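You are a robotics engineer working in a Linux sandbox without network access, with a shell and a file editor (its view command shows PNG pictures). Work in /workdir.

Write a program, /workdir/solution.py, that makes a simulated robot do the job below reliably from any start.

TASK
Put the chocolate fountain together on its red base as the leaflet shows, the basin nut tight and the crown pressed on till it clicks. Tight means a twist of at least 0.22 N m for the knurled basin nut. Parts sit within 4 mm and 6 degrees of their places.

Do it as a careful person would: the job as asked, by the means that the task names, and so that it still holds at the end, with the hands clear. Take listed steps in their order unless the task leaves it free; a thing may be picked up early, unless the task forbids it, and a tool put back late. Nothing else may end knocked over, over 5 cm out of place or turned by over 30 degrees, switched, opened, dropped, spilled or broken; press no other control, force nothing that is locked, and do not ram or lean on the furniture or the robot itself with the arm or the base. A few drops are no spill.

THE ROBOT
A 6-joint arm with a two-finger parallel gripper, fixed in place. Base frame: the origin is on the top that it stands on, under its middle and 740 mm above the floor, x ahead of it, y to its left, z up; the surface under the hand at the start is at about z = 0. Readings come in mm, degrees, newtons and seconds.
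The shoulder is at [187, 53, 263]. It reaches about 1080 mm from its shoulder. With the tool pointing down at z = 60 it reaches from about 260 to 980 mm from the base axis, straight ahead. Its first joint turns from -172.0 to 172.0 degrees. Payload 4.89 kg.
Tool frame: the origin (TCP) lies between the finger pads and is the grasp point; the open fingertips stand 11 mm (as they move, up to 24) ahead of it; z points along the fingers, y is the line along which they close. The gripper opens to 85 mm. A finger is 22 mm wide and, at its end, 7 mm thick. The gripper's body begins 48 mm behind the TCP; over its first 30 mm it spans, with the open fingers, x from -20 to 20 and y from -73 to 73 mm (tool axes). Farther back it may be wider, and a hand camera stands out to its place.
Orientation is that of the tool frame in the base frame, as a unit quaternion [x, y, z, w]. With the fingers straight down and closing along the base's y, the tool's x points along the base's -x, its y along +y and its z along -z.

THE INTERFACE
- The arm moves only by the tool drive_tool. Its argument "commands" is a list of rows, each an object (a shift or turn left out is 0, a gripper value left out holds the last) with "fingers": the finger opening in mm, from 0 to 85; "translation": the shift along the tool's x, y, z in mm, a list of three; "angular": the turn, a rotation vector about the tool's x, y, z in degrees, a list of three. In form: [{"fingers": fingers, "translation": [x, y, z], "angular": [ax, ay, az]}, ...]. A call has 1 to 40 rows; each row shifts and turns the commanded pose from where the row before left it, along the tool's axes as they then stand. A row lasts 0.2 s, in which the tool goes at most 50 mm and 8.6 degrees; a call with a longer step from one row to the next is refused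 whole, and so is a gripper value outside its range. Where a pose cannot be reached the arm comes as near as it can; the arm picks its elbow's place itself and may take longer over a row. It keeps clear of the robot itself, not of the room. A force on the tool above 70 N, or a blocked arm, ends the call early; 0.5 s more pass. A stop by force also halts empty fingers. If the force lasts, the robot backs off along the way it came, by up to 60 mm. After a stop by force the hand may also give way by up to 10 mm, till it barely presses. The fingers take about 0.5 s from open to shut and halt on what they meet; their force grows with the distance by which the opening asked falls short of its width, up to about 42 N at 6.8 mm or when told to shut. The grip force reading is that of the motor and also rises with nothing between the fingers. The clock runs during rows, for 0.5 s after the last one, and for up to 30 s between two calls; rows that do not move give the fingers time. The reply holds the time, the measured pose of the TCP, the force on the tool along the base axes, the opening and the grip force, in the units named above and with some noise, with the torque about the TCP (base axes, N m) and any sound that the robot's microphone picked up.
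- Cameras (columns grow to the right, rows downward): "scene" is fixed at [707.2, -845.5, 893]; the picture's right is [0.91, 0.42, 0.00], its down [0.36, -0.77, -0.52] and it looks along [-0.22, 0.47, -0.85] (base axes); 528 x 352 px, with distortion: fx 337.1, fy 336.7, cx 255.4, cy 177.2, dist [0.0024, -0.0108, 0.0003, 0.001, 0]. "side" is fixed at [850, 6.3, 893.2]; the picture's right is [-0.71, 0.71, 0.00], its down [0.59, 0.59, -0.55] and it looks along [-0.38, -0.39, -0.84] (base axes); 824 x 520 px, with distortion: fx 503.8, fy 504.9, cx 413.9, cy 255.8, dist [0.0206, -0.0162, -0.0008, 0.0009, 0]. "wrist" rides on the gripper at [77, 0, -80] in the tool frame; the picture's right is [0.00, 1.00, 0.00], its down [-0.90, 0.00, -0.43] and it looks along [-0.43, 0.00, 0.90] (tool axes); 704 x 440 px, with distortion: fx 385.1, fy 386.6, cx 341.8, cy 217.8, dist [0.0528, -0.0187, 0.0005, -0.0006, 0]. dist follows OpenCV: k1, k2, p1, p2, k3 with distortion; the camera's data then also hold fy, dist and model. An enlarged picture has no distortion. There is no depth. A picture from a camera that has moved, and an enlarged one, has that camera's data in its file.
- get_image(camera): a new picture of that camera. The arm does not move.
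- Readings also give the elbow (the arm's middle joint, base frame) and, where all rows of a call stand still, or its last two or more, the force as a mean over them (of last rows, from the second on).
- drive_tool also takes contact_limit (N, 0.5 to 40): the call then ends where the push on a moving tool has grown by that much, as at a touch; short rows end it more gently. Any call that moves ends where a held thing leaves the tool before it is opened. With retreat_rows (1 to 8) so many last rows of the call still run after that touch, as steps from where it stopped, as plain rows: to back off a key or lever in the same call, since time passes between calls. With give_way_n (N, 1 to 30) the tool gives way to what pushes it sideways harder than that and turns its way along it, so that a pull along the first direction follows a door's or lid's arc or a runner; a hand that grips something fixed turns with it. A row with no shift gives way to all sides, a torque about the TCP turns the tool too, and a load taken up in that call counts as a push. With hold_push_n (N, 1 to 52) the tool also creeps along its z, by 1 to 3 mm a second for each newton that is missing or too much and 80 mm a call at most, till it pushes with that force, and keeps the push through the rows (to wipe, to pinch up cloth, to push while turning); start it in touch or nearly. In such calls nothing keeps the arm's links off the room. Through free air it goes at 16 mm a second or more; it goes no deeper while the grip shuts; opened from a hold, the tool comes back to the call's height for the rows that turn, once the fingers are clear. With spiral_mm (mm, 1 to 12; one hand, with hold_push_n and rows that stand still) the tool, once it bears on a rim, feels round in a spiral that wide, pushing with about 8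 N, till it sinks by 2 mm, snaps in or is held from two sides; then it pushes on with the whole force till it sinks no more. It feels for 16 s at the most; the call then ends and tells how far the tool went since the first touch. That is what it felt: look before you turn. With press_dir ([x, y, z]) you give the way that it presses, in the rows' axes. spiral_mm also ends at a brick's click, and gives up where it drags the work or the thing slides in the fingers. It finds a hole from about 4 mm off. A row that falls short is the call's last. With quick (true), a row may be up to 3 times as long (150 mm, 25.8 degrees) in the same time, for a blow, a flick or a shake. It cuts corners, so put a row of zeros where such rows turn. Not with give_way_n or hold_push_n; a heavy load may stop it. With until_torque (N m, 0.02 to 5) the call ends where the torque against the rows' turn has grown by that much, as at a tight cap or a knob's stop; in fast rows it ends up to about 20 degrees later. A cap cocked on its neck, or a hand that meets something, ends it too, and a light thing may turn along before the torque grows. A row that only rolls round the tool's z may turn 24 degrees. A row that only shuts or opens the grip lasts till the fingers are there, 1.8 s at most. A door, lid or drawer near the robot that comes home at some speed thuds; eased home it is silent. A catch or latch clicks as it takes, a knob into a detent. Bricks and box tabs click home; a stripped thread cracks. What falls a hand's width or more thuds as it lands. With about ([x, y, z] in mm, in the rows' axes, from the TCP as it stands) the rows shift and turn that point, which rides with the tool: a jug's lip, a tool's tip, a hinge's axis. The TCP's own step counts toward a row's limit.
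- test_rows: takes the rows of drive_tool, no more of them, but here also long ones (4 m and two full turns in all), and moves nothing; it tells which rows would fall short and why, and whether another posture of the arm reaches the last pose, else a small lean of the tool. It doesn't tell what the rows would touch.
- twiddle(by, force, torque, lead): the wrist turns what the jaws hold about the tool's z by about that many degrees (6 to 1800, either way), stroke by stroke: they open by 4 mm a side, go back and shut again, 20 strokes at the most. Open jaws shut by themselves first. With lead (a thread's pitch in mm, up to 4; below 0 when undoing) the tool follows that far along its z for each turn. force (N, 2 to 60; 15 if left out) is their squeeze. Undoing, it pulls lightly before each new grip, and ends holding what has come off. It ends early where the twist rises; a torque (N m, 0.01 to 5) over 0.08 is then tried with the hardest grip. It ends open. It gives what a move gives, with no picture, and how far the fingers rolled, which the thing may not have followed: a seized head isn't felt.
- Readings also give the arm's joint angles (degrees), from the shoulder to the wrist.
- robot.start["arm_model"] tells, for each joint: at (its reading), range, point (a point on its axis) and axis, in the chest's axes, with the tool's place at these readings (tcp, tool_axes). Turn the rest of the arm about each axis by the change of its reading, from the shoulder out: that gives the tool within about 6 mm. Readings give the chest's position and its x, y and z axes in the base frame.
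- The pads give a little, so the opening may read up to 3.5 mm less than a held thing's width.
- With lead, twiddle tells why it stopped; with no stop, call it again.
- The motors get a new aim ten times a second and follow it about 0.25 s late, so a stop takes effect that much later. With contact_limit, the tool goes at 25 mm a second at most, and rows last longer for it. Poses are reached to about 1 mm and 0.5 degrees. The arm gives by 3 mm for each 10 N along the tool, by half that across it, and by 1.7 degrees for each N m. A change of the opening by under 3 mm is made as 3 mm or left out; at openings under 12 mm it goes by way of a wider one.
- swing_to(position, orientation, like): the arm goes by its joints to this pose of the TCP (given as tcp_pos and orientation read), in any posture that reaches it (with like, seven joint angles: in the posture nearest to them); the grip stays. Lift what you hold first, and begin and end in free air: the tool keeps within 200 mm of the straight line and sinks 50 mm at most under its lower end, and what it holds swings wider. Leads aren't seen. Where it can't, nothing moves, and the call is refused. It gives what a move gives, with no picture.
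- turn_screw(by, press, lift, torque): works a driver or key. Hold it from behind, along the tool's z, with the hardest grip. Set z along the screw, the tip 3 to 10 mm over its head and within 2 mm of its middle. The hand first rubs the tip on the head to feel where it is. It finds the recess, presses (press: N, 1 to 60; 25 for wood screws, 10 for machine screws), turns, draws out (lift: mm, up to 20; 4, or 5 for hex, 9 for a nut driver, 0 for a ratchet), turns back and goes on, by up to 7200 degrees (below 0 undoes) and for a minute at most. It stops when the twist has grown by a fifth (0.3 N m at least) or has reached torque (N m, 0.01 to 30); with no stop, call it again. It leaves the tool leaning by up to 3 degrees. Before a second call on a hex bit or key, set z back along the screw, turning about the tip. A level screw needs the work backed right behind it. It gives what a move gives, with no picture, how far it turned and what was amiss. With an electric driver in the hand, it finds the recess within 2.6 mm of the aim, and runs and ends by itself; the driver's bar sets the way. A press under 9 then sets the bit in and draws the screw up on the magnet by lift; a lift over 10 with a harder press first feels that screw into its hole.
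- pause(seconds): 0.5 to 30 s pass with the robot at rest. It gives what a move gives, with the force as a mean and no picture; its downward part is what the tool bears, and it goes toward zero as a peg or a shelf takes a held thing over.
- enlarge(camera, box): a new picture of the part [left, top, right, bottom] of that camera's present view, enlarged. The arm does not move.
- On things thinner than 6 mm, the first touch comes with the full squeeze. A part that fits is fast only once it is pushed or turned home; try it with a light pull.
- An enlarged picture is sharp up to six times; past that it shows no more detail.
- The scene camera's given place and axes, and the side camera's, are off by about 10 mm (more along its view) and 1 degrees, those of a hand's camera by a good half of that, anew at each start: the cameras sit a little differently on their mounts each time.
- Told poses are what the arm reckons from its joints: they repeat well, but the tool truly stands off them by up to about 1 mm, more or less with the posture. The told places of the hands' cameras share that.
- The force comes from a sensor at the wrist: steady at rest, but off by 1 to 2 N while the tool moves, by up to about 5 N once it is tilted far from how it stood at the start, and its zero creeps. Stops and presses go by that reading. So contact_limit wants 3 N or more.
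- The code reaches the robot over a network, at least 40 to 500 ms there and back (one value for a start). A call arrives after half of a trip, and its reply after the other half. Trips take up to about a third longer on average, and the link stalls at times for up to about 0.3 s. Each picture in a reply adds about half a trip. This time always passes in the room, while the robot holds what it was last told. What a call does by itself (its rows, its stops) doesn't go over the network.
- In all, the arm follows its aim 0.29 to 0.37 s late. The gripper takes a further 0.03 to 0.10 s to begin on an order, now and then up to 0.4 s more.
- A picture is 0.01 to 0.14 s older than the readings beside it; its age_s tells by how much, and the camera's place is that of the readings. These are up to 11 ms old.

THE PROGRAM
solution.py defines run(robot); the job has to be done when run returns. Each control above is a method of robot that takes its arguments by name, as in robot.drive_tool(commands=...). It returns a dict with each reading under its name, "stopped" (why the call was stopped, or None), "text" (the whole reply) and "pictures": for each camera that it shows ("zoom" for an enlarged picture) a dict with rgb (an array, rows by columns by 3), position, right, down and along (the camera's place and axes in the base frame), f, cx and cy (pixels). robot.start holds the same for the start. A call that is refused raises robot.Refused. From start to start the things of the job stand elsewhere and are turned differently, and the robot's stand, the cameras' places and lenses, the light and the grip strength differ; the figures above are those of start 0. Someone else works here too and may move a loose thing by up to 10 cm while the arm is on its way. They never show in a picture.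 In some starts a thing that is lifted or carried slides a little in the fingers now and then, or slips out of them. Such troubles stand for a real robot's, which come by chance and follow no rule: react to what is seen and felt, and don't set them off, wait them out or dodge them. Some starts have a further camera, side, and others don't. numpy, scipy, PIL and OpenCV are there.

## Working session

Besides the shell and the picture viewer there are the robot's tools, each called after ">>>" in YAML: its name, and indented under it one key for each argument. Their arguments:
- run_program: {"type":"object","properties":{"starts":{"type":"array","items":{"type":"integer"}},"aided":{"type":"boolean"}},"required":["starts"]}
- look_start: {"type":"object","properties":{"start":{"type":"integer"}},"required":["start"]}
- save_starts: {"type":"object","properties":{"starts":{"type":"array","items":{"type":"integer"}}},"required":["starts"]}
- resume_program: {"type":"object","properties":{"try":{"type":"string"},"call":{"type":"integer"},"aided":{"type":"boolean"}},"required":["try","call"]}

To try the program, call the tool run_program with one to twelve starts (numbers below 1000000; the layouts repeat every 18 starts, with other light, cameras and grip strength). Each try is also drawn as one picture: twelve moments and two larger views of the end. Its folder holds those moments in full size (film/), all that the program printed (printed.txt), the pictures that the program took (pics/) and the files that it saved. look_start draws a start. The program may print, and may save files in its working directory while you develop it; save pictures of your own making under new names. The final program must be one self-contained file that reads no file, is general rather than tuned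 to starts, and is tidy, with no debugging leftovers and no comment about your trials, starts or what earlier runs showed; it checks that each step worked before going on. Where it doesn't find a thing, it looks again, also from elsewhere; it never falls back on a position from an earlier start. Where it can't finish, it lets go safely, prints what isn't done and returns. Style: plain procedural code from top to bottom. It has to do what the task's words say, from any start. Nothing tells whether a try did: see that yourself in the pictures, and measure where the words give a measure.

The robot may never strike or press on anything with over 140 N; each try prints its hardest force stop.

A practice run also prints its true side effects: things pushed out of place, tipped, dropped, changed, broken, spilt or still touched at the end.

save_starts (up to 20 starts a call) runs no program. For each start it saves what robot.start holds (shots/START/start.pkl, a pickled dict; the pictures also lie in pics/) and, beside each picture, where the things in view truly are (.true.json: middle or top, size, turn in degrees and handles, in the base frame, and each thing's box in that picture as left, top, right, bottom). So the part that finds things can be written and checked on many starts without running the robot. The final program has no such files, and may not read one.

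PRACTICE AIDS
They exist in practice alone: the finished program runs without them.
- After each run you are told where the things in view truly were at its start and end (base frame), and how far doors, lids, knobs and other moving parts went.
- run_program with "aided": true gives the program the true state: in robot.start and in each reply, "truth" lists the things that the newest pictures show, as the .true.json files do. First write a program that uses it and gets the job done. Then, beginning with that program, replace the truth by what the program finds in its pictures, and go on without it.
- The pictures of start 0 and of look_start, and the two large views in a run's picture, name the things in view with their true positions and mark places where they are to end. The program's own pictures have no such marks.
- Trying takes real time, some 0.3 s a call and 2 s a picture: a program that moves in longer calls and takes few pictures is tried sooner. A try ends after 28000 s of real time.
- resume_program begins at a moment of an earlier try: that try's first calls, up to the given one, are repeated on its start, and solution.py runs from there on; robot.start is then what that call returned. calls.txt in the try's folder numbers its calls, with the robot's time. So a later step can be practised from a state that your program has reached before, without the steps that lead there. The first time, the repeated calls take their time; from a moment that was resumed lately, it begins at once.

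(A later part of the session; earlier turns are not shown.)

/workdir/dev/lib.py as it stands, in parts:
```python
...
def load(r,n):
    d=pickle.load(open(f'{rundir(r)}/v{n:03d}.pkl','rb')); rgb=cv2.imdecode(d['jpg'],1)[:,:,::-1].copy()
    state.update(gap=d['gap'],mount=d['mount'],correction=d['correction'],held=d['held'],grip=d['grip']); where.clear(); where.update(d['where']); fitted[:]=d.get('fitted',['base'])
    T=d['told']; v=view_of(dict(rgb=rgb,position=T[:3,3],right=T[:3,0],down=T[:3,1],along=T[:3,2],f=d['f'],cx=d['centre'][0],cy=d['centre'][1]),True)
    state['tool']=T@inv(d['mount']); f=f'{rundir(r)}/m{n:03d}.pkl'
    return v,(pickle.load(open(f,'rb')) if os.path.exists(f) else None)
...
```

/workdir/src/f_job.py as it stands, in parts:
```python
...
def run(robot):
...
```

View /workdir/runs/030_start110/film.png

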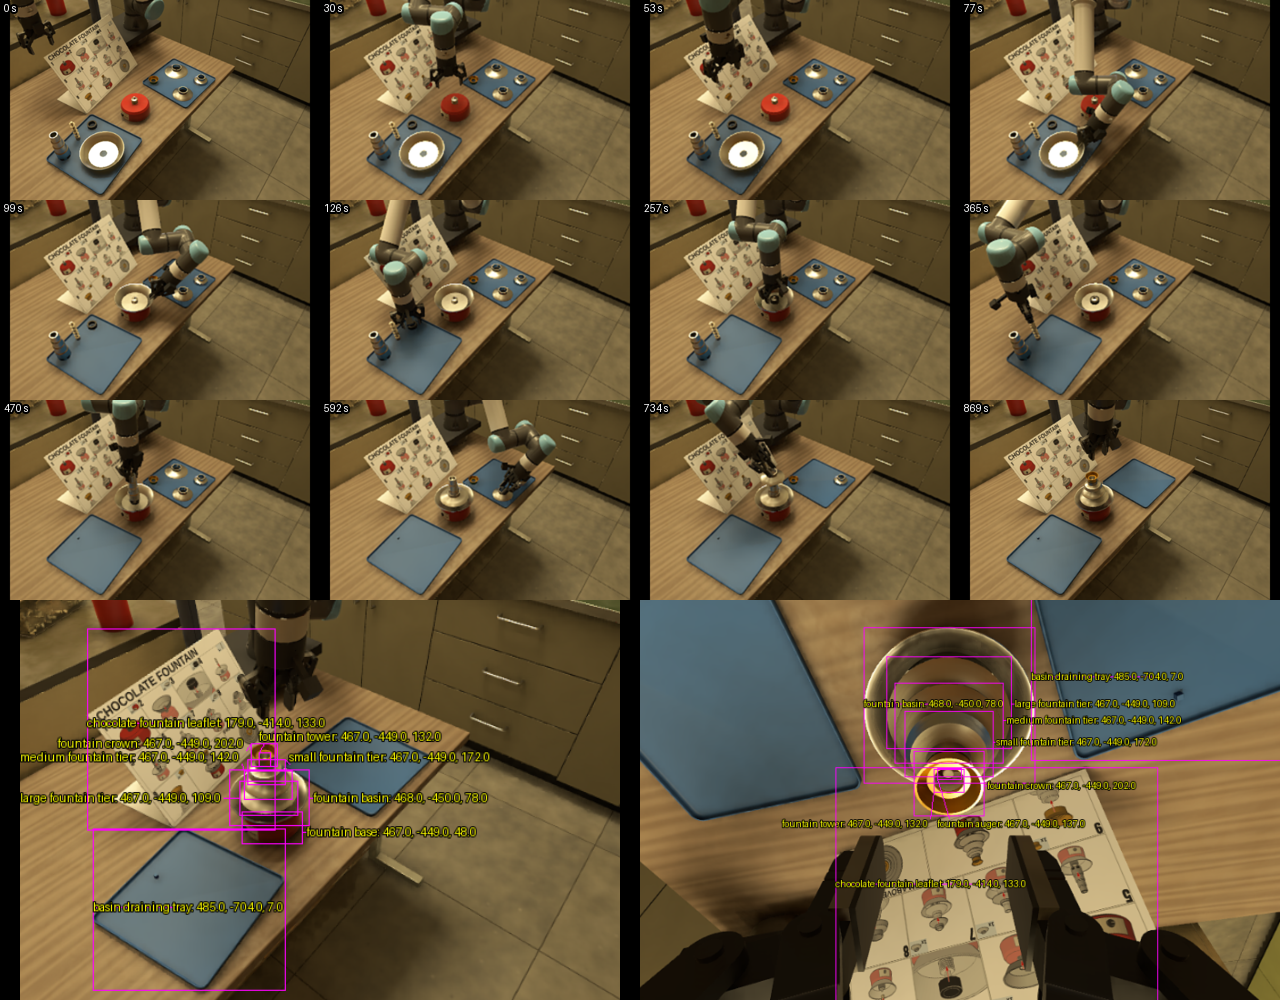

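```bash
cd /workdir; ls runs/030_start110 runs/030_start110/pics | head -20; head -c 1500 runs/030_start110/calls.txt; echo; grep -c . runs/030_start110/calls.txt; grep -n -i "stopp\|left\|thud\|slip\|click\|snap" runs/030_start110/calls.txt | cut -c1-220 | head -40
```

```text
runs/030_start110:
calls.txt
film
film.png
pics
printed.txt
solution.py

runs/030_start110/pics:
000_scene.json
000_scene.png
000_side.json
000_side.png
000_wrist.json
000_wrist.png
002_wrist.json
002_wrist.png
004_zoom.json
004_zoom.png
005_zoom.json
1 1.2 s pause
2 1.6 s get_image
3 3.6 s drive_tool
4 4.0 s enlarge
5 4.5 s enlarge
6 9.2 s drive_tool
7 9.6 s enlarge
8 16.2 s drive_tool
9 16.6 s enlarge
10 20.1 s drive_tool
11 20.5 s enlarge
12 24.7 s drive_tool
13 25.1 s enlarge
14 28.5 s drive_tool
15 28.9 s enlarge
16 30.0 s enlarge
17 30.5 s enlarge
18 34.7 s drive_tool
19 35.1 s enlarge
20 36.4 s enlarge
21 37.2 s enlarge
22 38.2 s enlarge
23 39.1 s enlarge
24 40.9 s enlarge
25 46.5 s drive_tool
26 46.9 s enlarge
27 47.8 s enlarge
28 49.0 s enlarge
29 49.9 s enlarge
30 53.2 s enlarge
31 56.8 s drive_tool
32 57.2 s enlarge
33 58.1 s enlarge
34 59.3 s enlarge
35 60.1 s enlarge
36 62.6 s enlarge
37 66.0 s drive_tool
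38 69.6 s drive_tool
39 70.0 s enlarge
40 71.7 s drive_tool
41 74.9 s drive_tool
42 75.3 s enlarge
43 76.8 s drive_tool
44 77.1 s enlarge
45 79.2 s drive_tool
46 81.4 s drive_tool
47 82.7 s drive_tool
48 83.0 s enlarge
49 88.1 s drive_tool
50 89.3 s drive_tool
51 89.7 s enlarge
52 90.4 s enlarge
53 92.9 s drive_tool
54 94.0 s drive_tool
55 94.4 s enlarge
56 99.3 s drive_tool
57 101.1 s drive_tool
58 103.1 s drive_tool
59 106.2 s drive_tool
60 106.6 s enlarge
61 110.1 s drive_tool
62 110.5 s enlarge
63 112.0 s enlarge
64 114.8 s drive_tool
65 119.2 s drive_tool
66 119.5 s enlarge
67 121.2 s drive_tool
68 124.4 s drive_tool
69 124.8 s enlarge
70 126.3 s drive_tool
71 126.7 s enlarge
72 129.1 s drive_tool
73 131.3 s drive_tool
74 132.5 s drive_tool
75 132.9 s enlarge
76 137.3 s drive_tool
77 138.5 s drive_tool
7
373
```

```bash
cd /workdir && cat > dev/pics.py <<'E'
import sys,glob,cv2,numpy as np,json
d=glob.glob(f'/workdir/runs/{sys.argv[1]}')[0]; t0,t1=float(sys.argv[2]),float(sys.argv[3]); cols=int(sys.argv[4]) if len(sys.argv)>4 else 10
T={int(l.split()[0]):float(l.split()[1]) for l in open(d+'/calls.txt')}
ims=[]
for f in sorted(glob.glob(d+'/pics/*_zoom.png')):
    n=int(f.split('/')[-1][:-9])
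    if t0<=T.get(n,-1)<=t1:
        w=1600//cols; im=cv2.resize(cv2.imread(f),(w,w*5//8),interpolation=cv2.INTER_AREA)
        for c,k in (((0,0,0),3),((0,255,255),1)): cv2.putText(im,f'{n} {T[n]:.0f}s',(2,12),0,.4,c,k)
        ims.append(im)
while len(ims)%cols: ims.append(ims[0]*0)
cv2.imwrite('/tmp/m.png',np.vstack([np.hstack(ims[i:i+cols]) for i in range(0,len(ims),cols)])); print(len(ims))
E
python3 dev/pics.py 030_start110 390 760 10
```

```text
80
```

View /tmp/m.png

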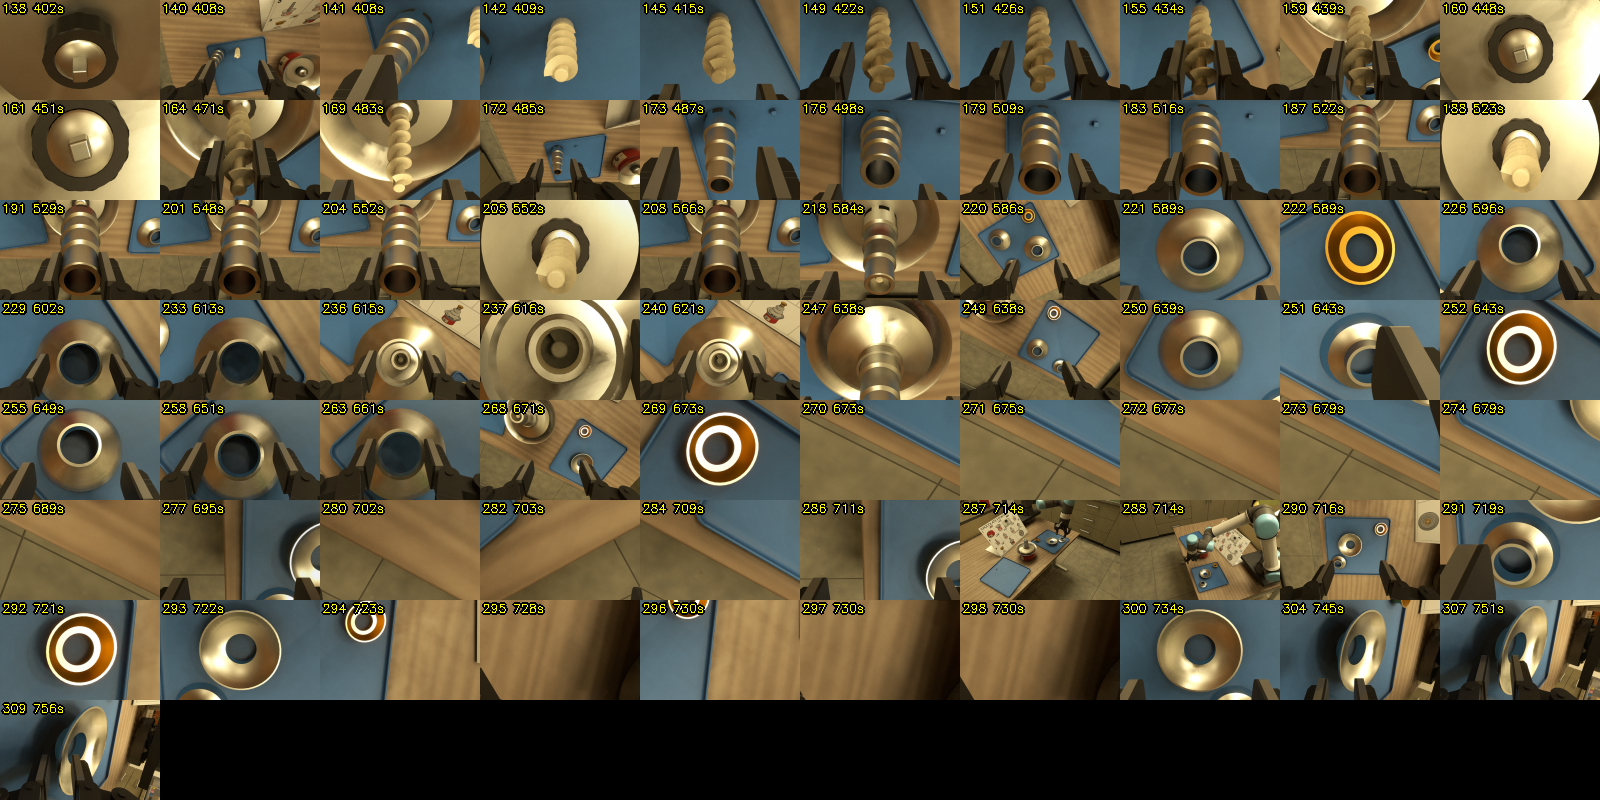

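```bash
cd /workdir && cat runs/030_start110/pics/140_zoom.json | head -c 700; echo; cat > dev/ev.py <<'E'
import sys,glob,json,numpy as np
for r in sys.argv[1:]:
  for d in sorted(glob.glob(f'/workdir/runs/{int(r):03d}_start*')):
    s='';n0=0
    for f in sorted(glob.glob(d+'/pics/*_zoom.json')):
        j=json.load(open(f)); n=int(f.split('/')[-1][:-10]); z=j['position'][2]
        c='F' if z>800 else 'W' if j['f']<440 else '.'
        s+=(' ' if n-n0>1 else '')*0+(f' {n}W' if c=='W' else c); n0=n
    calls=open(d+'/calls.txt').read()
    print(d[-8:],calls.count('twiddle'),s)
E
python3 dev/ev.py 30
```

```text
{"position": [274.7, -712.9, 405.2], "right": [0.0008, 1.0, -0.0038], "down": [0.9635, 0.0003, 0.2678], "along": [0.2678, -0.0039, -0.9635], "f": 393.8, "cx": 343.4, "cy": 218.7, "age_s": 0.034}
start100 3  4WF 8W.... 19WF 23W.... 30W.... 37W..... 49W 51W 56W 60W. 64W 68W 71W 75W 77W 80W. 85W. 95W...... 115W...... 153W........... 185W........ 214W........... 246W........... 276W.... 293W........ 319W.........
start101 4 FF 8W....FF 23W...... 33W.... 40W..... 53W 58W 62W. 67W. 76W...... 96W....... 146W.......... 175W........ 203W......... 232W.......... 261W......... 289W...........
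start102 4 FF 8W....FF 23W..... 31W.... 38W..... 50W 54W 58W. 62W. 71W..... 90W....... 138W........... 170W........ 201W........... 233W........... 264W......... 292W..........
start103 4 F. 8W....F. 22W........ 35W.... 42W..... 55W 60W 64W. 68W. 79W........ 102W....... 146W................... 199W........ 227W.......... 258W.......... 286W........ 313W..........
start104 4  4W. 8W.... 19W. 22W....... 33W.... 40W.... 48W 52W 56W 60W. 64W 68W 71W. 80W....... 101W....... 142W........... 174W........ 202W.... 212W 216W 219W... 232W...... 251W................ 287W......... 314W.........
start105 4 FF 8W....FF 23W.... 31W.... 38W..... 51W 56W 60W. 65W. 74W...... 95W....... 139W.......... 170W......... 204W........... 237W......... 264W......... 293W.........
start106 4 FF 8W....FF 23W..... 31W.... 38W..... 50W 54W 58W. 61W 64W 66W 69W.. 73W. 76W 80W. 84W. 93W......... 117W....... 163W.......... 192W......... 227W........... 259W.......... 289W........ 315W..........
start107 4  4WF 8W.... 21W.... 32WF 37W..... 46W.... 53W..... 66W 71W 75W. 80W. 89W........ 111W....... 152W.......... 181W........ 209W.......... 240W........... 270W........ 297W.........
start108 4 FF 8W....FF 23W...... 32W.... 39W..... 51W 55W 59W. 63W. 72W........ 94W....... 136W........... 167W........ 195W.......... 225W.......... 254W......... 282W.........
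start109 4 FF 8W....FF 23W.... 31W....FF 41W..... 54W 56W 62W 66W. 71W. 80W.. 89W........ 112W....... 154W.......... 183W......... 217W.... 227W 229W..... 249W.......... 278W........ 304W.........
start110 4 FF 8W....FF 23W..... 33W.... 40W..... 53W 56W 61W 65W. 70W. 79W...... 100W....... 140W........... 172W............ 220W......... 249W...... 268W............FF 290W............. 320W.......... 350W........ 376W.. 384W..........
start111 3 FF 8W....FF 23W.... 30W.... 37W..... 49W 53W 57W. 61W. 70W....... 91W...... 128W.......... 158W........ 186W.......... 216W.......... 244W......... 273W.........
```

```bash
cd /workdir && cat > dev/pics.py <<'E'
# pics.py cols run.start:a-b ...
import sys,glob,cv2,numpy as np
cols=int(sys.argv[1]); w=1600//cols; rows=[]
for spec in sys.argv[2:]:
    r,ab=spec.split(':'); a,b=map(int,ab.split('-')); run,st=r.split('.'); ims=[]
    for f in sorted(glob.glob(f'/workdir/runs/{int(run):03d}_start{st}/pics/*_zoom.png')):
        n=int(f.split('/')[-1][:-9])
        if a<=n<=b:
            im=cv2.resize(cv2.imread(f),(w,w*5//8),interpolation=cv2.INTER_AREA)
            for c,k in (((0,0,0),3),((0,255,255),1)): cv2.putText(im,f'{st}:{n}',(2,12),0,.4,c,k)
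            ims.append(im)
    while len(ims)%cols: ims.append(ims[0]*0)
    rows+=[np.hstack(ims[i:i+cols]) for i in range(0,len(ims),cols)]
cv2.imwrite('/tmp/m.png',np.vstack(rows))
E
python3 dev/pics.py 10 30.100:46-86 30.100:276-300 30.103:150-192 30.104:202-285 30.109:217-240 30.110:376-390
```

```text
(no output)
```

View /tmp/m.png

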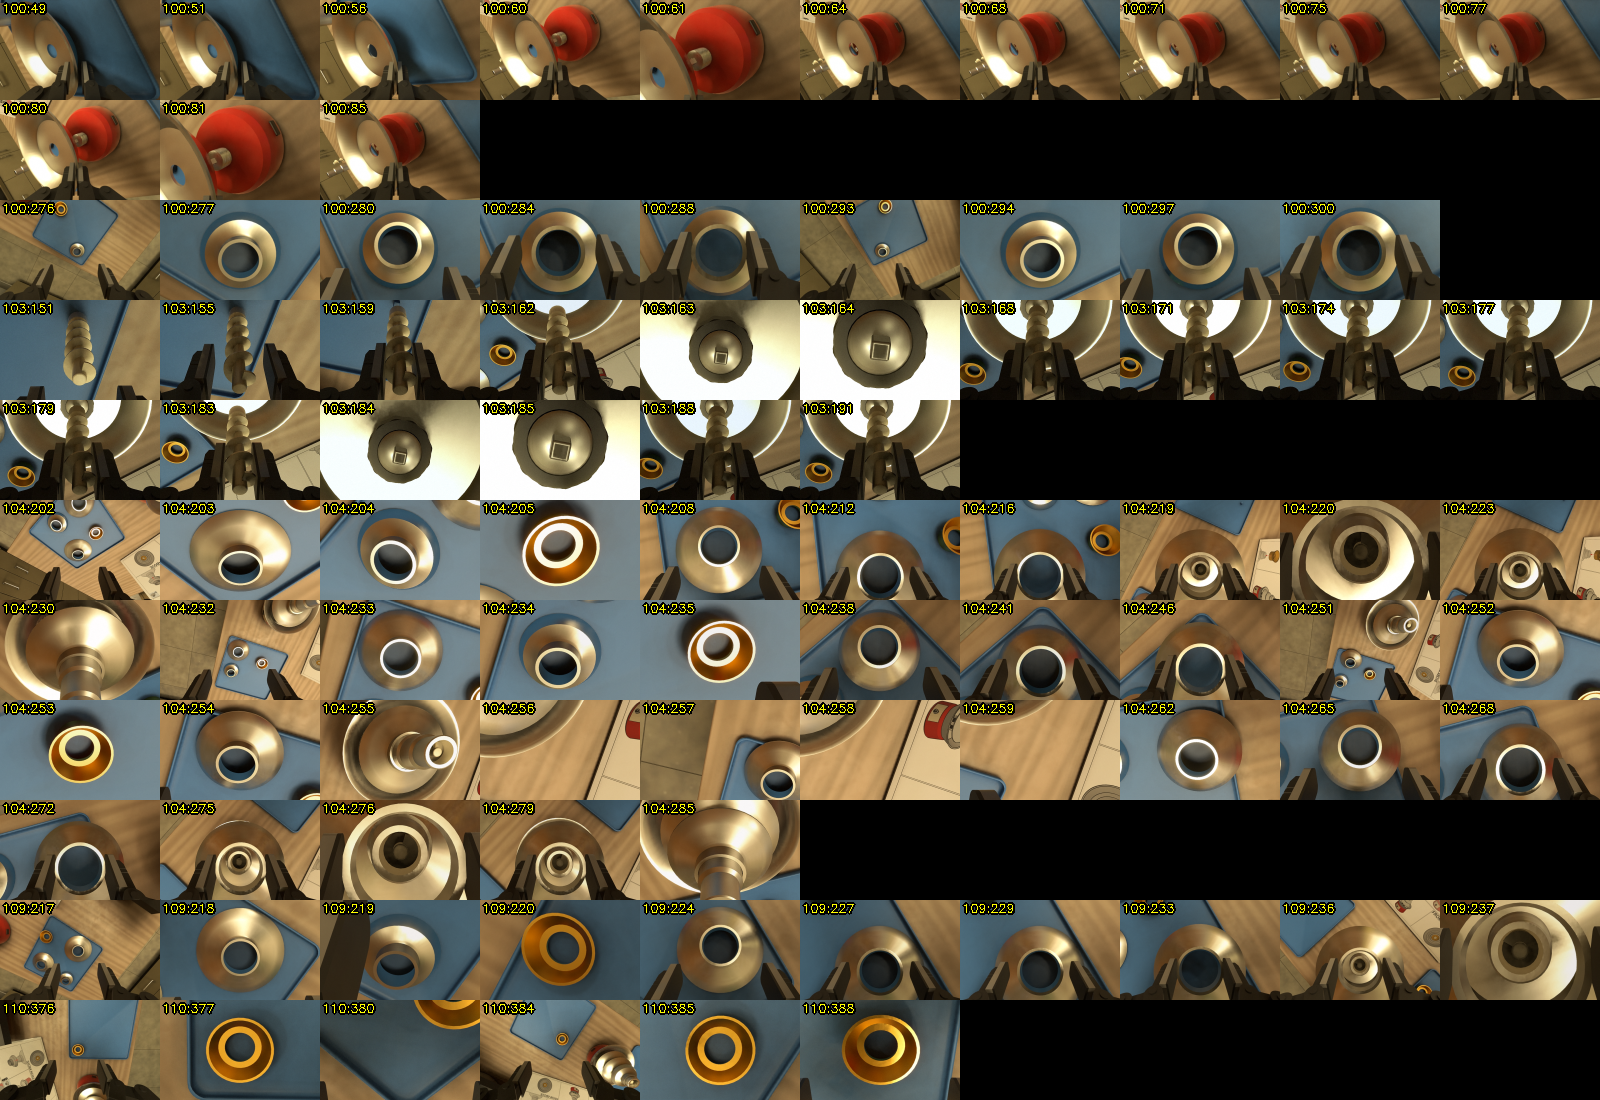

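>>> run_program:
  starts: [112,113,114,115,116,117,1018,2019,3020,4021,5022,6023]

```text
start 112: the program ran to its end; ended at 613 s after 315 calls; force stops 0; side effects: none; picture: runs/031_start112/film.png
truly, at the start (base frame, mm): fountain base middle [496.0, -412.0, 48.0], turned 124.0 degrees; fountain basin middle [515.0, -717.0, 22.0], turned 90.0 degrees; fountain auger middle [377.0, -712.0, 59.0], turned 90.0 degrees; fountain tower middle [383.0, -797.0, 72.0], turned 90.0 degrees; large fountain tier middle [402.0, -79.0, 19.0], turned 90.0 degrees; medium fountain tier middle [531.0, -200.0, 19.0], turned 90.0 degrees; small fountain tier middle [547.0, -65.0, 19.0], turned 90.0 degrees; knurled basin nut middle [384.0, -632.0, 13.0], turned 90.0 degrees; fountain crown middle [348.0, -209.0, 15.0], turned -155.0 degrees; tier draining tray middle [462.0, -135.0, 6.0], turned 90.0 degrees
truly, at the end (base frame, mm): fountain base middle [420.0, -387.0, 48.0], turned 124.0 degrees; fountain basin middle [421.0, -386.0, 78.0], turned 58.0 degrees; fountain auger middle [420.0, -387.0, 137.0], turned 124.0 degrees; fountain tower middle [420.0, -386.0, 132.0], turned 65.0 degrees; large fountain tier middle [420.0, -386.0, 110.0], turned 74.0 degrees; medium fountain tier middle [420.0, -386.0, 142.0], turned 79.0 degrees; small fountain tier middle [420.0, -386.0, 172.0], turned 63.0 degrees; knurled basin nut middle [420.0, -387.0, 72.0], turned 79.0 degrees; fountain crown middle [420.0, -386.0, 202.0], turned -121.0 degrees; chocolate fountain leaflet middle [169.0, -473.0, 133.0], turned 89.0 degrees
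The fountain is assembled.

start 113: the program ran to its end; ended at 604 s after 280 calls; force stops 0; side effects: none; picture: runs/031_start113/film.png
truly, at the start (base frame, mm): fountain base middle [395.0, -439.0, 48.0], turned 160.0 degrees; fountain basin middle [467.0, -743.0, 22.0], turned 80.0 degrees; fountain auger middle [332.0, -713.0, 59.0], turned 80.0 degrees; fountain tower middle [323.0, -798.0, 72.0], turned 80.0 degrees; large fountain tier middle [360.0, -94.0, 19.0], turned 85.0 degrees; medium fountain tier middle [480.0, -224.0, 19.0], turned 85.0 degrees; small fountain tier middle [506.0, -91.0, 19.0], turned 85.0 degrees; knurled basin nut middle [354.0, -636.0, 13.0], turned 80.0 degrees; fountain crown middle [353.0, -202.0, 15.0], turned -100.0 degrees; chocolate fountain leaflet middle [110.0, -508.0, 133.0], turned 92.0 degrees; tier draining tray middle [415.0, -154.0, 6.0], turned 85.0 degrees
truly, at the end (base frame, mm): fountain base middle [394.0, -436.0, 48.0], turned 160.0 degrees; fountain basin middle [394.0, -436.0, 78.0], turned 64.0 degrees; fountain auger middle [394.0, -436.0, 137.0], turned 69.0 degrees; fountain tower middle [395.0, -436.0, 132.0], turned 59.0 degrees; large fountain tier middle [395.0, -435.0, 110.0], turned 79.0 degrees; medium fountain tier middle [395.0, -436.0, 142.0], turned 81.0 degrees; small fountain tier middle [394.0, -436.0, 172.0], turned 64.0 degrees; knurled basin nut middle [394.0, -436.0, 72.0], turned 99.0 degrees; fountain crown middle [395.0, -436.0, 202.0], turned -76.0 degrees; chocolate fountain leaflet middle [110.0, -508.0, 133.0], turned 92.0 degrees; basin draining tray middle [428.0, -736.0, 7.0], turned 80.0 degrees
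The fountain is assembled.

start 114: the program ran to its end; ended at 673 s after 288 calls; force stops 0; side effects: none; picture: runs/031_start114/film.png
truly, at the start (base frame, mm): fountain base middle [463.0, -416.0, 48.0], turned 80.0 degrees; fountain basin middle [511.0, -689.0, 22.0], turned 98.0 degrees; fountain auger middle [374.0, -702.0, 59.0], turned 98.0 degrees; fountain tower middle [391.0, -786.0, 72.0], turned 98.0 degrees; large fountain tier middle [434.0, -62.0, 19.0], turned 93.0 degrees; medium fountain tier middle [570.0, -174.0, 19.0], turned 93.0 degrees; small fountain tier middle [578.0, -39.0, 19.0], turned 93.0 degrees; knurled basin nut middle [371.0, -622.0, 13.0], turned 98.0 degrees; fountain crown middle [398.0, -223.0, 15.0], turned 146.0 degrees; chocolate fountain leaflet middle [157.0, -376.0, 133.0], turned 94.0 degrees; basin draining tray middle [471.0, -694.0, 7.0], turned 98.0 degrees
truly, at the end (base frame, mm): fountain base middle [461.0, -413.0, 48.0], turned 80.0 degrees; fountain basin middle [461.0, -414.0, 78.0], turned 95.0 degrees; fountain auger middle [462.0, -413.0, 137.0], turned 80.0 degrees; fountain tower middle [462.0, -413.0, 132.0], turned 73.0 degrees; large fountain tier middle [462.0, -413.0, 110.0], turned 83.0 degrees; medium fountain tier middle [462.0, -413.0, 142.0], turned 82.0 degrees; small fountain tier middle [462.0, -413.0, 172.0], turned 69.0 degrees; knurled basin nut middle [461.0, -413.0, 72.0], turned 65.0 degrees; fountain crown middle [462.0, -413.0, 202.0], turned 168.0 degrees; chocolate fountain leaflet middle [157.0, -376.0, 133.0], turned 94.0 degrees; basin draining tray middle [471.0, -694.0, 7.0], turned 98.0 degrees
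The fountain is assembled.

start 115: the program ran to its end; ended at 640 s after 295 calls; force stops 0; side effects: none; picture: runs/031_start115/film.png
truly, at the start (base frame, mm): fountain base middle [428.0, -447.0, 48.0], turned -143.0 degrees; fountain basin middle [508.0, -705.0, 22.0], turned 93.0 degrees; fountain auger middle [370.0, -706.0, 59.0], turned 93.0 degrees; fountain tower middle [380.0, -791.0, 72.0], turned 93.0 degrees; large fountain tier middle [437.0, -122.0, 19.0], turned 84.0 degrees; medium fountain tier middle [553.0, -256.0, 19.0], turned 84.0 degrees; small fountain tier middle [583.0, -124.0, 19.0], turned 84.0 degrees; knurled basin nut middle [374.0, -626.0, 13.0], turned 93.0 degrees; fountain crown middle [391.0, -272.0, 15.0], turned 94.0 degrees; chocolate fountain leaflet middle [166.0, -403.0, 133.0], turned 94.0 degrees; tier draining tray middle [490.0, -184.0, 6.0], turned 84.0 degrees
truly, at the end (base frame, mm): fountain base middle [426.0, -444.0, 48.0], turned -143.0 degrees; fountain basin middle [426.0, -444.0, 78.0], turned 79.0 degrees; fountain auger middle [427.0, -444.0, 137.0], turned 127.0 degrees; fountain tower middle [426.0, -444.0, 132.0], turned 69.0 degrees; large fountain tier middle [426.0, -445.0, 110.0], turned 61.0 degrees; medium fountain tier middle [426.0, -445.0, 142.0], turned 76.0 degrees; small fountain tier middle [426.0, -444.0, 172.0], turned 61.0 degrees; knurled basin nut middle [426.0, -444.0, 72.0], turned 97.0 degrees; fountain crown middle [426.0, -444.0, 202.0], turned 116.0 degrees; chocolate fountain leaflet middle [166.0, -403.0, 133.0], turned 94.0 degrees
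The fountain is assembled.

start 116: the program ran to its end; ended at 604 s after 276 calls; force stops 0; side effects: none; picture: runs/031_start116/film.png
truly, at the start (base frame, mm): fountain base middle [497.0, -409.0, 48.0], turned -68.0 degrees; fountain basin middle [518.0, -697.0, 22.0], turned 79.0 degrees; fountain auger middle [383.0, -666.0, 59.0], turned 79.0 degrees; fountain tower middle [373.0, -751.0, 72.0], turned 79.0 degrees; large fountain tier middle [405.0, -102.0, 19.0], turned 86.0 degrees; medium fountain tier middle [526.0, -231.0, 19.0], turned 86.0 degrees; small fountain tier middle [563.0, -111.0, 19.0], turned 51.0 degrees; knurled basin nut middle [406.0, -589.0, 13.0], turned 79.0 degrees; fountain crown middle [417.0, -230.0, 15.0], turned 114.0 degrees; chocolate fountain leaflet middle [152.0, -385.0, 133.0], turned 79.0 degrees; rice vinegar bottle middle [-250.0, -600.0, 320.0], turned 169.0 degrees; bread crumbs canister middle [-250.0, -250.0, 285.0], turned -161.0 degrees
truly, at the end (base frame, mm): fountain base middle [495.0, -407.0, 48.0], turned -68.0 degrees; fountain basin middle [495.0, -407.0, 78.0], turned 79.0 degrees; fountain auger middle [495.0, -407.0, 137.0], turned 112.0 degrees; fountain tower middle [496.0, -407.0, 132.0], turned 72.0 degrees; large fountain tier middle [496.0, -406.0, 109.0], turned 74.0 degrees; medium fountain tier middle [495.0, -407.0, 142.0], turned 73.0 degrees; small fountain tier middle [495.0, -407.0, 172.0], turned 46.0 degrees; knurled basin nut middle [495.0, -407.0, 72.0], turned 70.0 degrees; fountain crown middle [496.0, -407.0, 202.0], turned 76.0 degrees; tier draining tray middle [461.0, -161.0, 6.0], turned 86.0 degrees; chocolate fountain leaflet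 middle [152.0, -385.0, 133.0], turned 79.0 degrees
The fountain is assembled.

start 117: the program ran to its end; ended at 581 s after 298 calls; force stops 0; side effects: none; picture: runs/031_start117/film.png
truly, at the start (base frame, mm): fountain base middle [431.0, -417.0, 48.0], turned 164.0 degrees; fountain basin middle [501.0, -692.0, 22.0], turned 93.0 degrees; fountain auger middle [363.0, -694.0, 59.0], turned 93.0 degrees; fountain tower middle [373.0, -779.0, 72.0], turned 93.0 degrees; large fountain tier middle [441.0, -196.0, 19.0], turned -86.0 degrees; medium fountain tier middle [589.0, -197.0, 19.0], turned 23.0 degrees; small fountain tier middle [591.0, -80.0, 19.0], turned 89.0 degrees; knurled basin nut middle [366.0, -614.0, 13.0], turned 93.0 degrees; fountain crown middle [531.0, 13.0, 11.0], turned -179.0 degrees; tier draining tray middle [505.0, -149.0, 6.0], turned 89.0 degrees
truly, at the end (base frame, mm): fountain base middle [429.0, -416.0, 48.0], turned 164.0 degrees; fountain basin middle [430.0, -416.0, 78.0], turned 80.0 degrees; fountain auger middle [429.0, -416.0, 137.0], turned 73.0 degrees; fountain tower middle [429.0, -415.0, 132.0], turned 76.0 degrees; large fountain tier middle [429.0, -415.0, 110.0], turned -89.0 degrees; medium fountain tier middle [429.0, -415.0, 142.0], turned 6.0 degrees; small fountain tier middle [429.0, -415.0, 172.0], turned 73.0 degrees; knurled basin nut middle [429.0, -416.0, 72.0], turned 112.0 degrees; fountain crown middle [429.0, -415.0, 202.0], turned 119.0 degrees; chocolate fountain leaflet middle [183.0, -463.0, 133.0], turned 91.0 degrees; basin draining tray middle [461.0, -694.0, 7.0], turned 93.0 degrees
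The fountain is assembled.

start 1018: the program ran to its end; ended at 644 s after 279 calls; force stops 0; side effects: none; picture: runs/031_start1018/film.png
truly, at the start (base frame, mm): fountain base middle [412.0, -463.0, 48.0], turned -8.0 degrees; fountain basin middle [457.0, -738.0, 22.0], turned 95.0 degrees; fountain auger middle [319.0, -746.0, 59.0], turned 95.0 degrees; fountain tower middle [333.0, -830.0, 72.0], turned 95.0 degrees; large fountain tier middle [394.0, -148.0, 19.0], turned 86.0 degrees; medium fountain tier middle [515.0, -276.0, 19.0], turned 86.0 degrees; small fountain tier middle [539.0, -142.0, 19.0], turned 86.0 degrees; knurled basin nut middle [320.0, -665.0, 13.0], turned 95.0 degrees; fountain crown middle [419.0, -284.0, 15.0], turned 15.0 degrees; tier draining tray middle [450.0, -207.0, 6.0], turned 86.0 degrees; chocolate fountain leaflet middle [138.0, -443.0, 133.0], turned 86.0 degrees
truly, at the end (base frame, mm): fountain base middle [412.0, -462.0, 48.0], turned -8.0 degrees; fountain basin middle [412.0, -462.0, 78.0], turned 81.0 degrees; fountain auger middle [411.0, -462.0, 137.0], turned 81.0 degrees; fountain tower middle [412.0, -461.0, 132.0], turned 73.0 degrees; large fountain tier middle [412.0, -462.0, 110.0], turned 79.0 degrees; medium fountain tier middle [412.0, -461.0, 142.0], turned 79.0 degrees; small fountain tier middle [412.0, -461.0, 172.0], turned 63.0 degrees; knurled basin nut middle [412.0, -462.0, 72.0], turned 83.0 degrees; fountain crown middle [412.0, -461.0, 202.0], turned 37.0 degrees; chocolate fountain leaflet middle [138.0, -443.0, 133.0], turned 86.0 degrees; tier draining tray middle [450.0, -207.0, 6.0], turned 86.0 degrees
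The fountain is assembled.

start 2019: the program ran to its end; ended at 626 s after 321 calls; force stops 0; side effects: none; picture: runs/031_start2019/film.png
truly, at the start (base frame, mm): fountain base middle [395.0, -401.0, 48.0], turned 86.0 degrees; fountain basin middle [467.0, -696.0, 22.0], turned 94.0 degrees; fountain auger middle [329.0, -701.0, 59.0], turned 94.0 degrees; fountain tower middle [341.0, -785.0, 72.0], turned 94.0 degrees; large fountain tier middle [353.0, -50.0, 19.0], turned 97.0 degrees; medium fountain tier middle [497.0, -153.0, 19.0], turned 97.0 degrees; small fountain tier middle [475.0, -44.0, 19.0], turned 107.0 degrees; knurled basin nut middle [331.0, -621.0, 13.0], turned 94.0 degrees; fountain crown middle [403.0, -205.0, 15.0], turned 133.0 degrees; tier draining tray middle [420.0, -97.0, 6.0], turned 97.0 degrees; chocolate fountain leaflet middle [114.0, -448.0, 133.0], turned 98.0 degrees
truly, at the end (base frame, mm): fountain base middle [394.0, -398.0, 48.0], turned 86.0 degrees; fountain basin middle [394.0, -398.0, 78.0], turned 81.0 degrees; fountain auger middle [394.0, -398.0, 137.0], turned 86.0 degrees; fountain tower middle [395.0, -398.0, 132.0], turned 74.0 degrees; large fountain tier middle [395.0, -397.0, 110.0], turned 81.0 degrees; medium fountain tier middle [395.0, -398.0, 142.0], turned 82.0 degrees; small fountain tier middle [395.0, -398.0, 172.0], turned 73.0 degrees; knurled basin nut middle [394.0, -398.0, 72.0], turned 81.0 degrees; fountain crown middle [395.0, -398.0, 202.0], turned 160.0 degrees; chocolate fountain leaflet middle [114.0, -448.0, 133.0], turned 98.0 degrees
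The fountain is assembled.

start 3020: the program ran to its end; ended at 635 s after 287 calls; force stops 0; side effects: none; picture: runs/031_start3020/film.png
truly, at the start (base frame, mm): fountain base middle [687.0, 30.0, 48.0], turned 68.0 degrees; fountain basin middle [529.0, -235.0, 22.0], turned 42.0 degrees; fountain auger middle [441.0, -129.0, 59.0], turned 42.0 degrees; fountain tower middle [382.0, -190.0, 72.0], turned 42.0 degrees; large fountain tier middle [915.0, 292.0, 19.0], turned 42.0 degrees; medium fountain tier middle [911.0, 93.0, 19.0], turned 134.0 degrees; small fountain tier middle [988.0, 162.0, 19.0], turned -48.0 degrees; knurled basin nut middle [506.0, -82.0, 13.0], turned 42.0 degrees; fountain crown middle [847.0, 197.0, 15.0], turned -3.0 degrees; chocolate fountain leaflet middle [500.0, 252.0, 133.0], turned 51.0 degrees
truly, at the end (base frame, mm): fountain base middle [686.0, 31.0, 48.0], turned 68.0 degrees; fountain basin middle [686.0, 31.0, 78.0], turned 59.0 degrees; fountain auger middle [686.0, 31.0, 137.0], turned 69.0 degrees; fountain tower middle [686.0, 31.0, 132.0], turned 140.0 degrees; large fountain tier middle [686.0, 31.0, 109.0], turned -9.0 degrees; medium fountain tier middle [686.0, 31.0, 142.0], turned 97.0 degrees; small fountain tier middle [686.0, 31.0, 172.0], turned -85.0 degrees; knurled basin nut middle [686.0, 31.0, 72.0], turned 76.0 degrees; fountain crown middle [686.0, 31.0, 202.0], turned -39.0 degrees; chocolate fountain leaflet middle [500.0, 252.0, 133.0], turned 51.0 degrees; basin draining tray middle [503.0, -206.0, 7.0], turned 42.0 degrees
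The fountain is assembled.

start 4021: the program ran to its end; ended at 596 s after 296 calls; force stops 0; side effects: none; picture: runs/031_start4021/film.png
truly, at the start (base frame, mm): fountain base middle [428.0, -447.0, 48.0], turned -143.0 degrees; fountain basin middle [508.0, -705.0, 22.0], turned 93.0 degrees; fountain auger middle [370.0, -706.0, 59.0], turned 93.0 degrees; fountain tower middle [380.0, -791.0, 72.0], turned 93.0 degrees; large fountain tier middle [437.0, -122.0, 19.0], turned 84.0 degrees; medium fountain tier middle [553.0, -256.0, 19.0], turned 84.0 degrees; small fountain tier middle [583.0, -124.0, 19.0], turned 84.0 degrees; knurled basin nut middle [374.0, -626.0, 13.0], turned 93.0 degrees; fountain crown middle [391.0, -272.0, 15.0], turned 94.0 degrees; chocolate fountain leaflet middle [166.0, -403.0, 133.0], turned 94.0 degrees
truly, at the end (base frame, mm): fountain base middle [427.0, -444.0, 48.0], turned -143.0 degrees; fountain basin middle [427.0, -445.0, 78.0], turned 78.0 degrees; fountain auger middle [427.0, -445.0, 137.0], turned 127.0 degrees; fountain tower middle [426.0, -445.0, 132.0], turned 69.0 degrees; large fountain tier middle [426.0, -445.0, 110.0], turned 74.0 degrees; medium fountain tier middle [426.0, -446.0, 142.0], turned 75.0 degrees; small fountain tier middle [426.0, -445.0, 172.0], turned 59.0 degrees; knurled basin nut middle [427.0, -444.0, 72.0], turned 97.0 degrees; fountain crown middle [426.0, -445.0, 202.0], turned 55.0 degrees; chocolate fountain leaflet middle [166.0, -403.0, 133.0], turned 94.0 degrees; tier draining tray middle [490.0, -184.0, 6.0], turned 84.0 degrees
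The fountain is assembled.

start 5022: the program ran to its end; ended at 764 s after 306 calls; force stops 0; side effects: none; picture: runs/031_start5022/film.png
truly, at the start (base frame, mm): fountain base middle [423.0, -399.0, 48.0], turned 68.0 degrees; fountain basin middle [518.0, -663.0, 22.0], turned 86.0 degrees; fountain auger middle [381.0, -648.0, 59.0], turned 86.0 degrees; fountain tower middle [381.0, -733.0, 72.0], turned 86.0 degrees; large fountain tier middle [398.0, -67.0, 19.0], turned 91.0 degrees; medium fountain tier middle [530.0, -184.0, 19.0], turned 91.0 degrees; small fountain tier middle [516.0, -27.0, 19.0], turned -79.0 degrees; knurled basin nut middle [394.0, -569.0, 13.0], turned 86.0 degrees; fountain crown middle [413.0, -205.0, 15.0], turned -68.0 degrees; tier draining tray middle [459.0, -121.0, 6.0], turned 91.0 degrees
truly, at the end (base frame, mm): fountain base middle [514.0, -410.0, 48.0], turned 72.0 degrees; fountain basin middle [514.0, -411.0, 78.0], turned 87.0 degrees; fountain auger middle [514.0, -410.0, 137.0], turned 72.0 degrees; fountain tower middle [513.0, -411.0, 132.0], turned 84.0 degrees; large fountain tier middle [513.0, -411.0, 109.0], turned 88.0 degrees; medium fountain tier middle [514.0, -411.0, 142.0], turned 88.0 degrees; small fountain tier middle [513.0, -411.0, 172.0], turned -112.0 degrees; knurled basin nut middle [514.0, -410.0, 72.0], turned 76.0 degrees; fountain crown middle [513.0, -411.0, 202.0], turned -115.0 degrees; tier draining tray middle [459.0, -121.0, 6.0], turned 91.0 degrees
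The fountain is assembled.

start 6023: the program ran to its end; ended at 623 s after 285 calls; force stops 0; side effects: none; picture: runs/031_start6023/film.png
truly, at the start (base frame, mm): fountain base middle [457.0, -412.0, 48.0], turned -145.0 degrees; fountain basin middle [519.0, -679.0, 22.0], turned 84.0 degrees; fountain auger middle [382.0, -660.0, 59.0], turned 84.0 degrees; fountain tower middle [379.0, -745.0, 72.0], turned 84.0 degrees; large fountain tier middle [430.0, -54.0, 19.0], turned 87.0 degrees; medium fountain tier middle [561.0, -192.0, 19.0], turned -96.0 degrees; small fountain tier middle [562.0, -63.0, 19.0], turned 158.0 degrees; knurled basin nut middle [398.0, -581.0, 13.0], turned 84.0 degrees; fountain crown middle [414.0, -203.0, 15.0], turned -15.0 degrees; tier draining tray middle [487.0, -112.0, 6.0], turned 87.0 degrees
truly, at the end (base frame, mm): fountain base middle [456.0, -409.0, 48.0], turned -146.0 degrees; fountain basin middle [455.0, -409.0, 78.0], turned 69.0 degrees; fountain auger middle [456.0, -410.0, 137.0], turned 125.0 degrees; fountain tower middle [456.0, -410.0, 132.0], turned 74.0 degrees; large fountain tier middle [456.0, -410.0, 110.0], turned 63.0 degrees; medium fountain tier middle [456.0, -410.0, 142.0], turned -106.0 degrees; small fountain tier middle [456.0, -410.0, 172.0], turned 133.0 degrees; knurled basin nut middle [456.0, -409.0, 72.0], turned 76.0 degrees; fountain crown middle [456.0, -410.0, 202.0], turned 5.0 degrees; chocolate fountain leaflet middle [177.0, -429.0, 133.0], turned 87.0 degrees; basin draining tray middle [479.0, -675.0, 7.0], turned 84.0 degrees
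The fountain is assembled.
```

```bash
cd /workdir && python3 dev/ev.py 31 && python3 - <<'E'
import cv2,glob,numpy as np,os
print(os.listdir('runs/031_start112/film'))
E
```

```text
tart1018 3 FF 8W....FF 23W...... 34W.... 41W..... 53W 58W 62W. 67W. 76W....... 98W...... 135W........... 167W.......... 200W.......... 230W.......... 259W........ 285W.........
start112 4 FF 8W....FF 22W..... 31W.... 38W..... 50W 53W 57W 61W. 64W. 68W 70W 73W. 76W 80W. 84W 88W 91W. 100W....... 120W....... 165W............ 201W........ 232W.......... 263W.......... 292W........ 318W..........
start113 4  4W. 8W.... 19W. 23W..... 32W.... 39W..... 51W 55W 60W. 64W. 73W...... 94W....... 141W.......... 171W........ 199W.......... 229W.......... 257W........ 284W.........
start114 4 FF 8W....FF 23W...... 34W.... 41W.... 50W 54W 59W 63W. 68W. 77W........ 100W....... 142W.......... 172W........ 201W... 209W..... 231W... 239W......... 267W......... 295W.........
start115 4  4W. 8W.... 19W. 23W.... 31W.... 38W..... 50W 52W 57W 61W. 66W. 75W........ 98W........ 151W........... 184W........ 212W......... 241W.......... 270W......... 298W..........
start116 4 FF 8W....FF 23W...... 33W.... 40W..... 53W 58W 62W. 66W. 77W...... 98W....... 139W.......... 168W........ 197W.......... 228W.......... 256W........ 283W.........
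start117 3 F. 8W....F. 22W....... 33W.... 40W..... 52W..... 64W 69W 73W. 77W. 86W........ 108W...... 148W........... 180W.......... 214W.......... 245W......... 272W.......... 302W.........
tart2019 4  4W. 8W.... 19W. 23W.... 30W.... 37W.... 46W 49W 54W 58W. 62W. 71W....... 92W....... 134W........... 165W......... 197W.... 206W.... 215W 222W..... 232W..... 253W...... 270W.......... 299W........ 325W.........
tart3020 4 FF 8W....FF 23W...... 33W.... 40W.... 49W 52W 58W 62W. 67W. 76W....... 97W....... 139W........... 172W......... 203W.... 213W 215W 219W 222W. 226W. 235W.......... 265W......... 293W.........
tart4021 4 FF 8W....FF 23W..... 31W.... 38W..... 51W..... 63W 65W 70W 74W. 78W. 87W....... 107W....... 158W.......... 187W........ 217W.... 226W..... 246W.......... 275W........ 301W.........
tart5022 4 FF 9W....FF 25W...... 35W.... 42W..... 56W 61W 65W. 69W. 72W. 76W 79W. 82W. 86W 90W. 95W. 104W........ 126W....... 174W.......... 204W........ 232W.......... 262W........... 292W........ 319W.........
tart6023 4 FF 8W....FF 23W.... 30W.... 37W..... 50W 55W 59W. 64W. 73W...... 93W....... 140W............ 176W........ 204W......... 233W.......... 262W......... 290W.........
['06_145s.png', '02_45s.png', '04_90s.png', '07_294s.png', '03_67s.png', '00_0s.png', '11_613s.png', '08_366s.png', '09_439s.png', '01_20s.png', '10_545s.png', '05_110s.png']
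```

```bash
cd /workdir && python3 dev/pics.py 12 31.112:50-92 31.5022:56-96 31.114:201-235 31.2019:197-268 31.117:40-66 31.4021:38-64 31.4021:217-240
```

```text
(no output)
```

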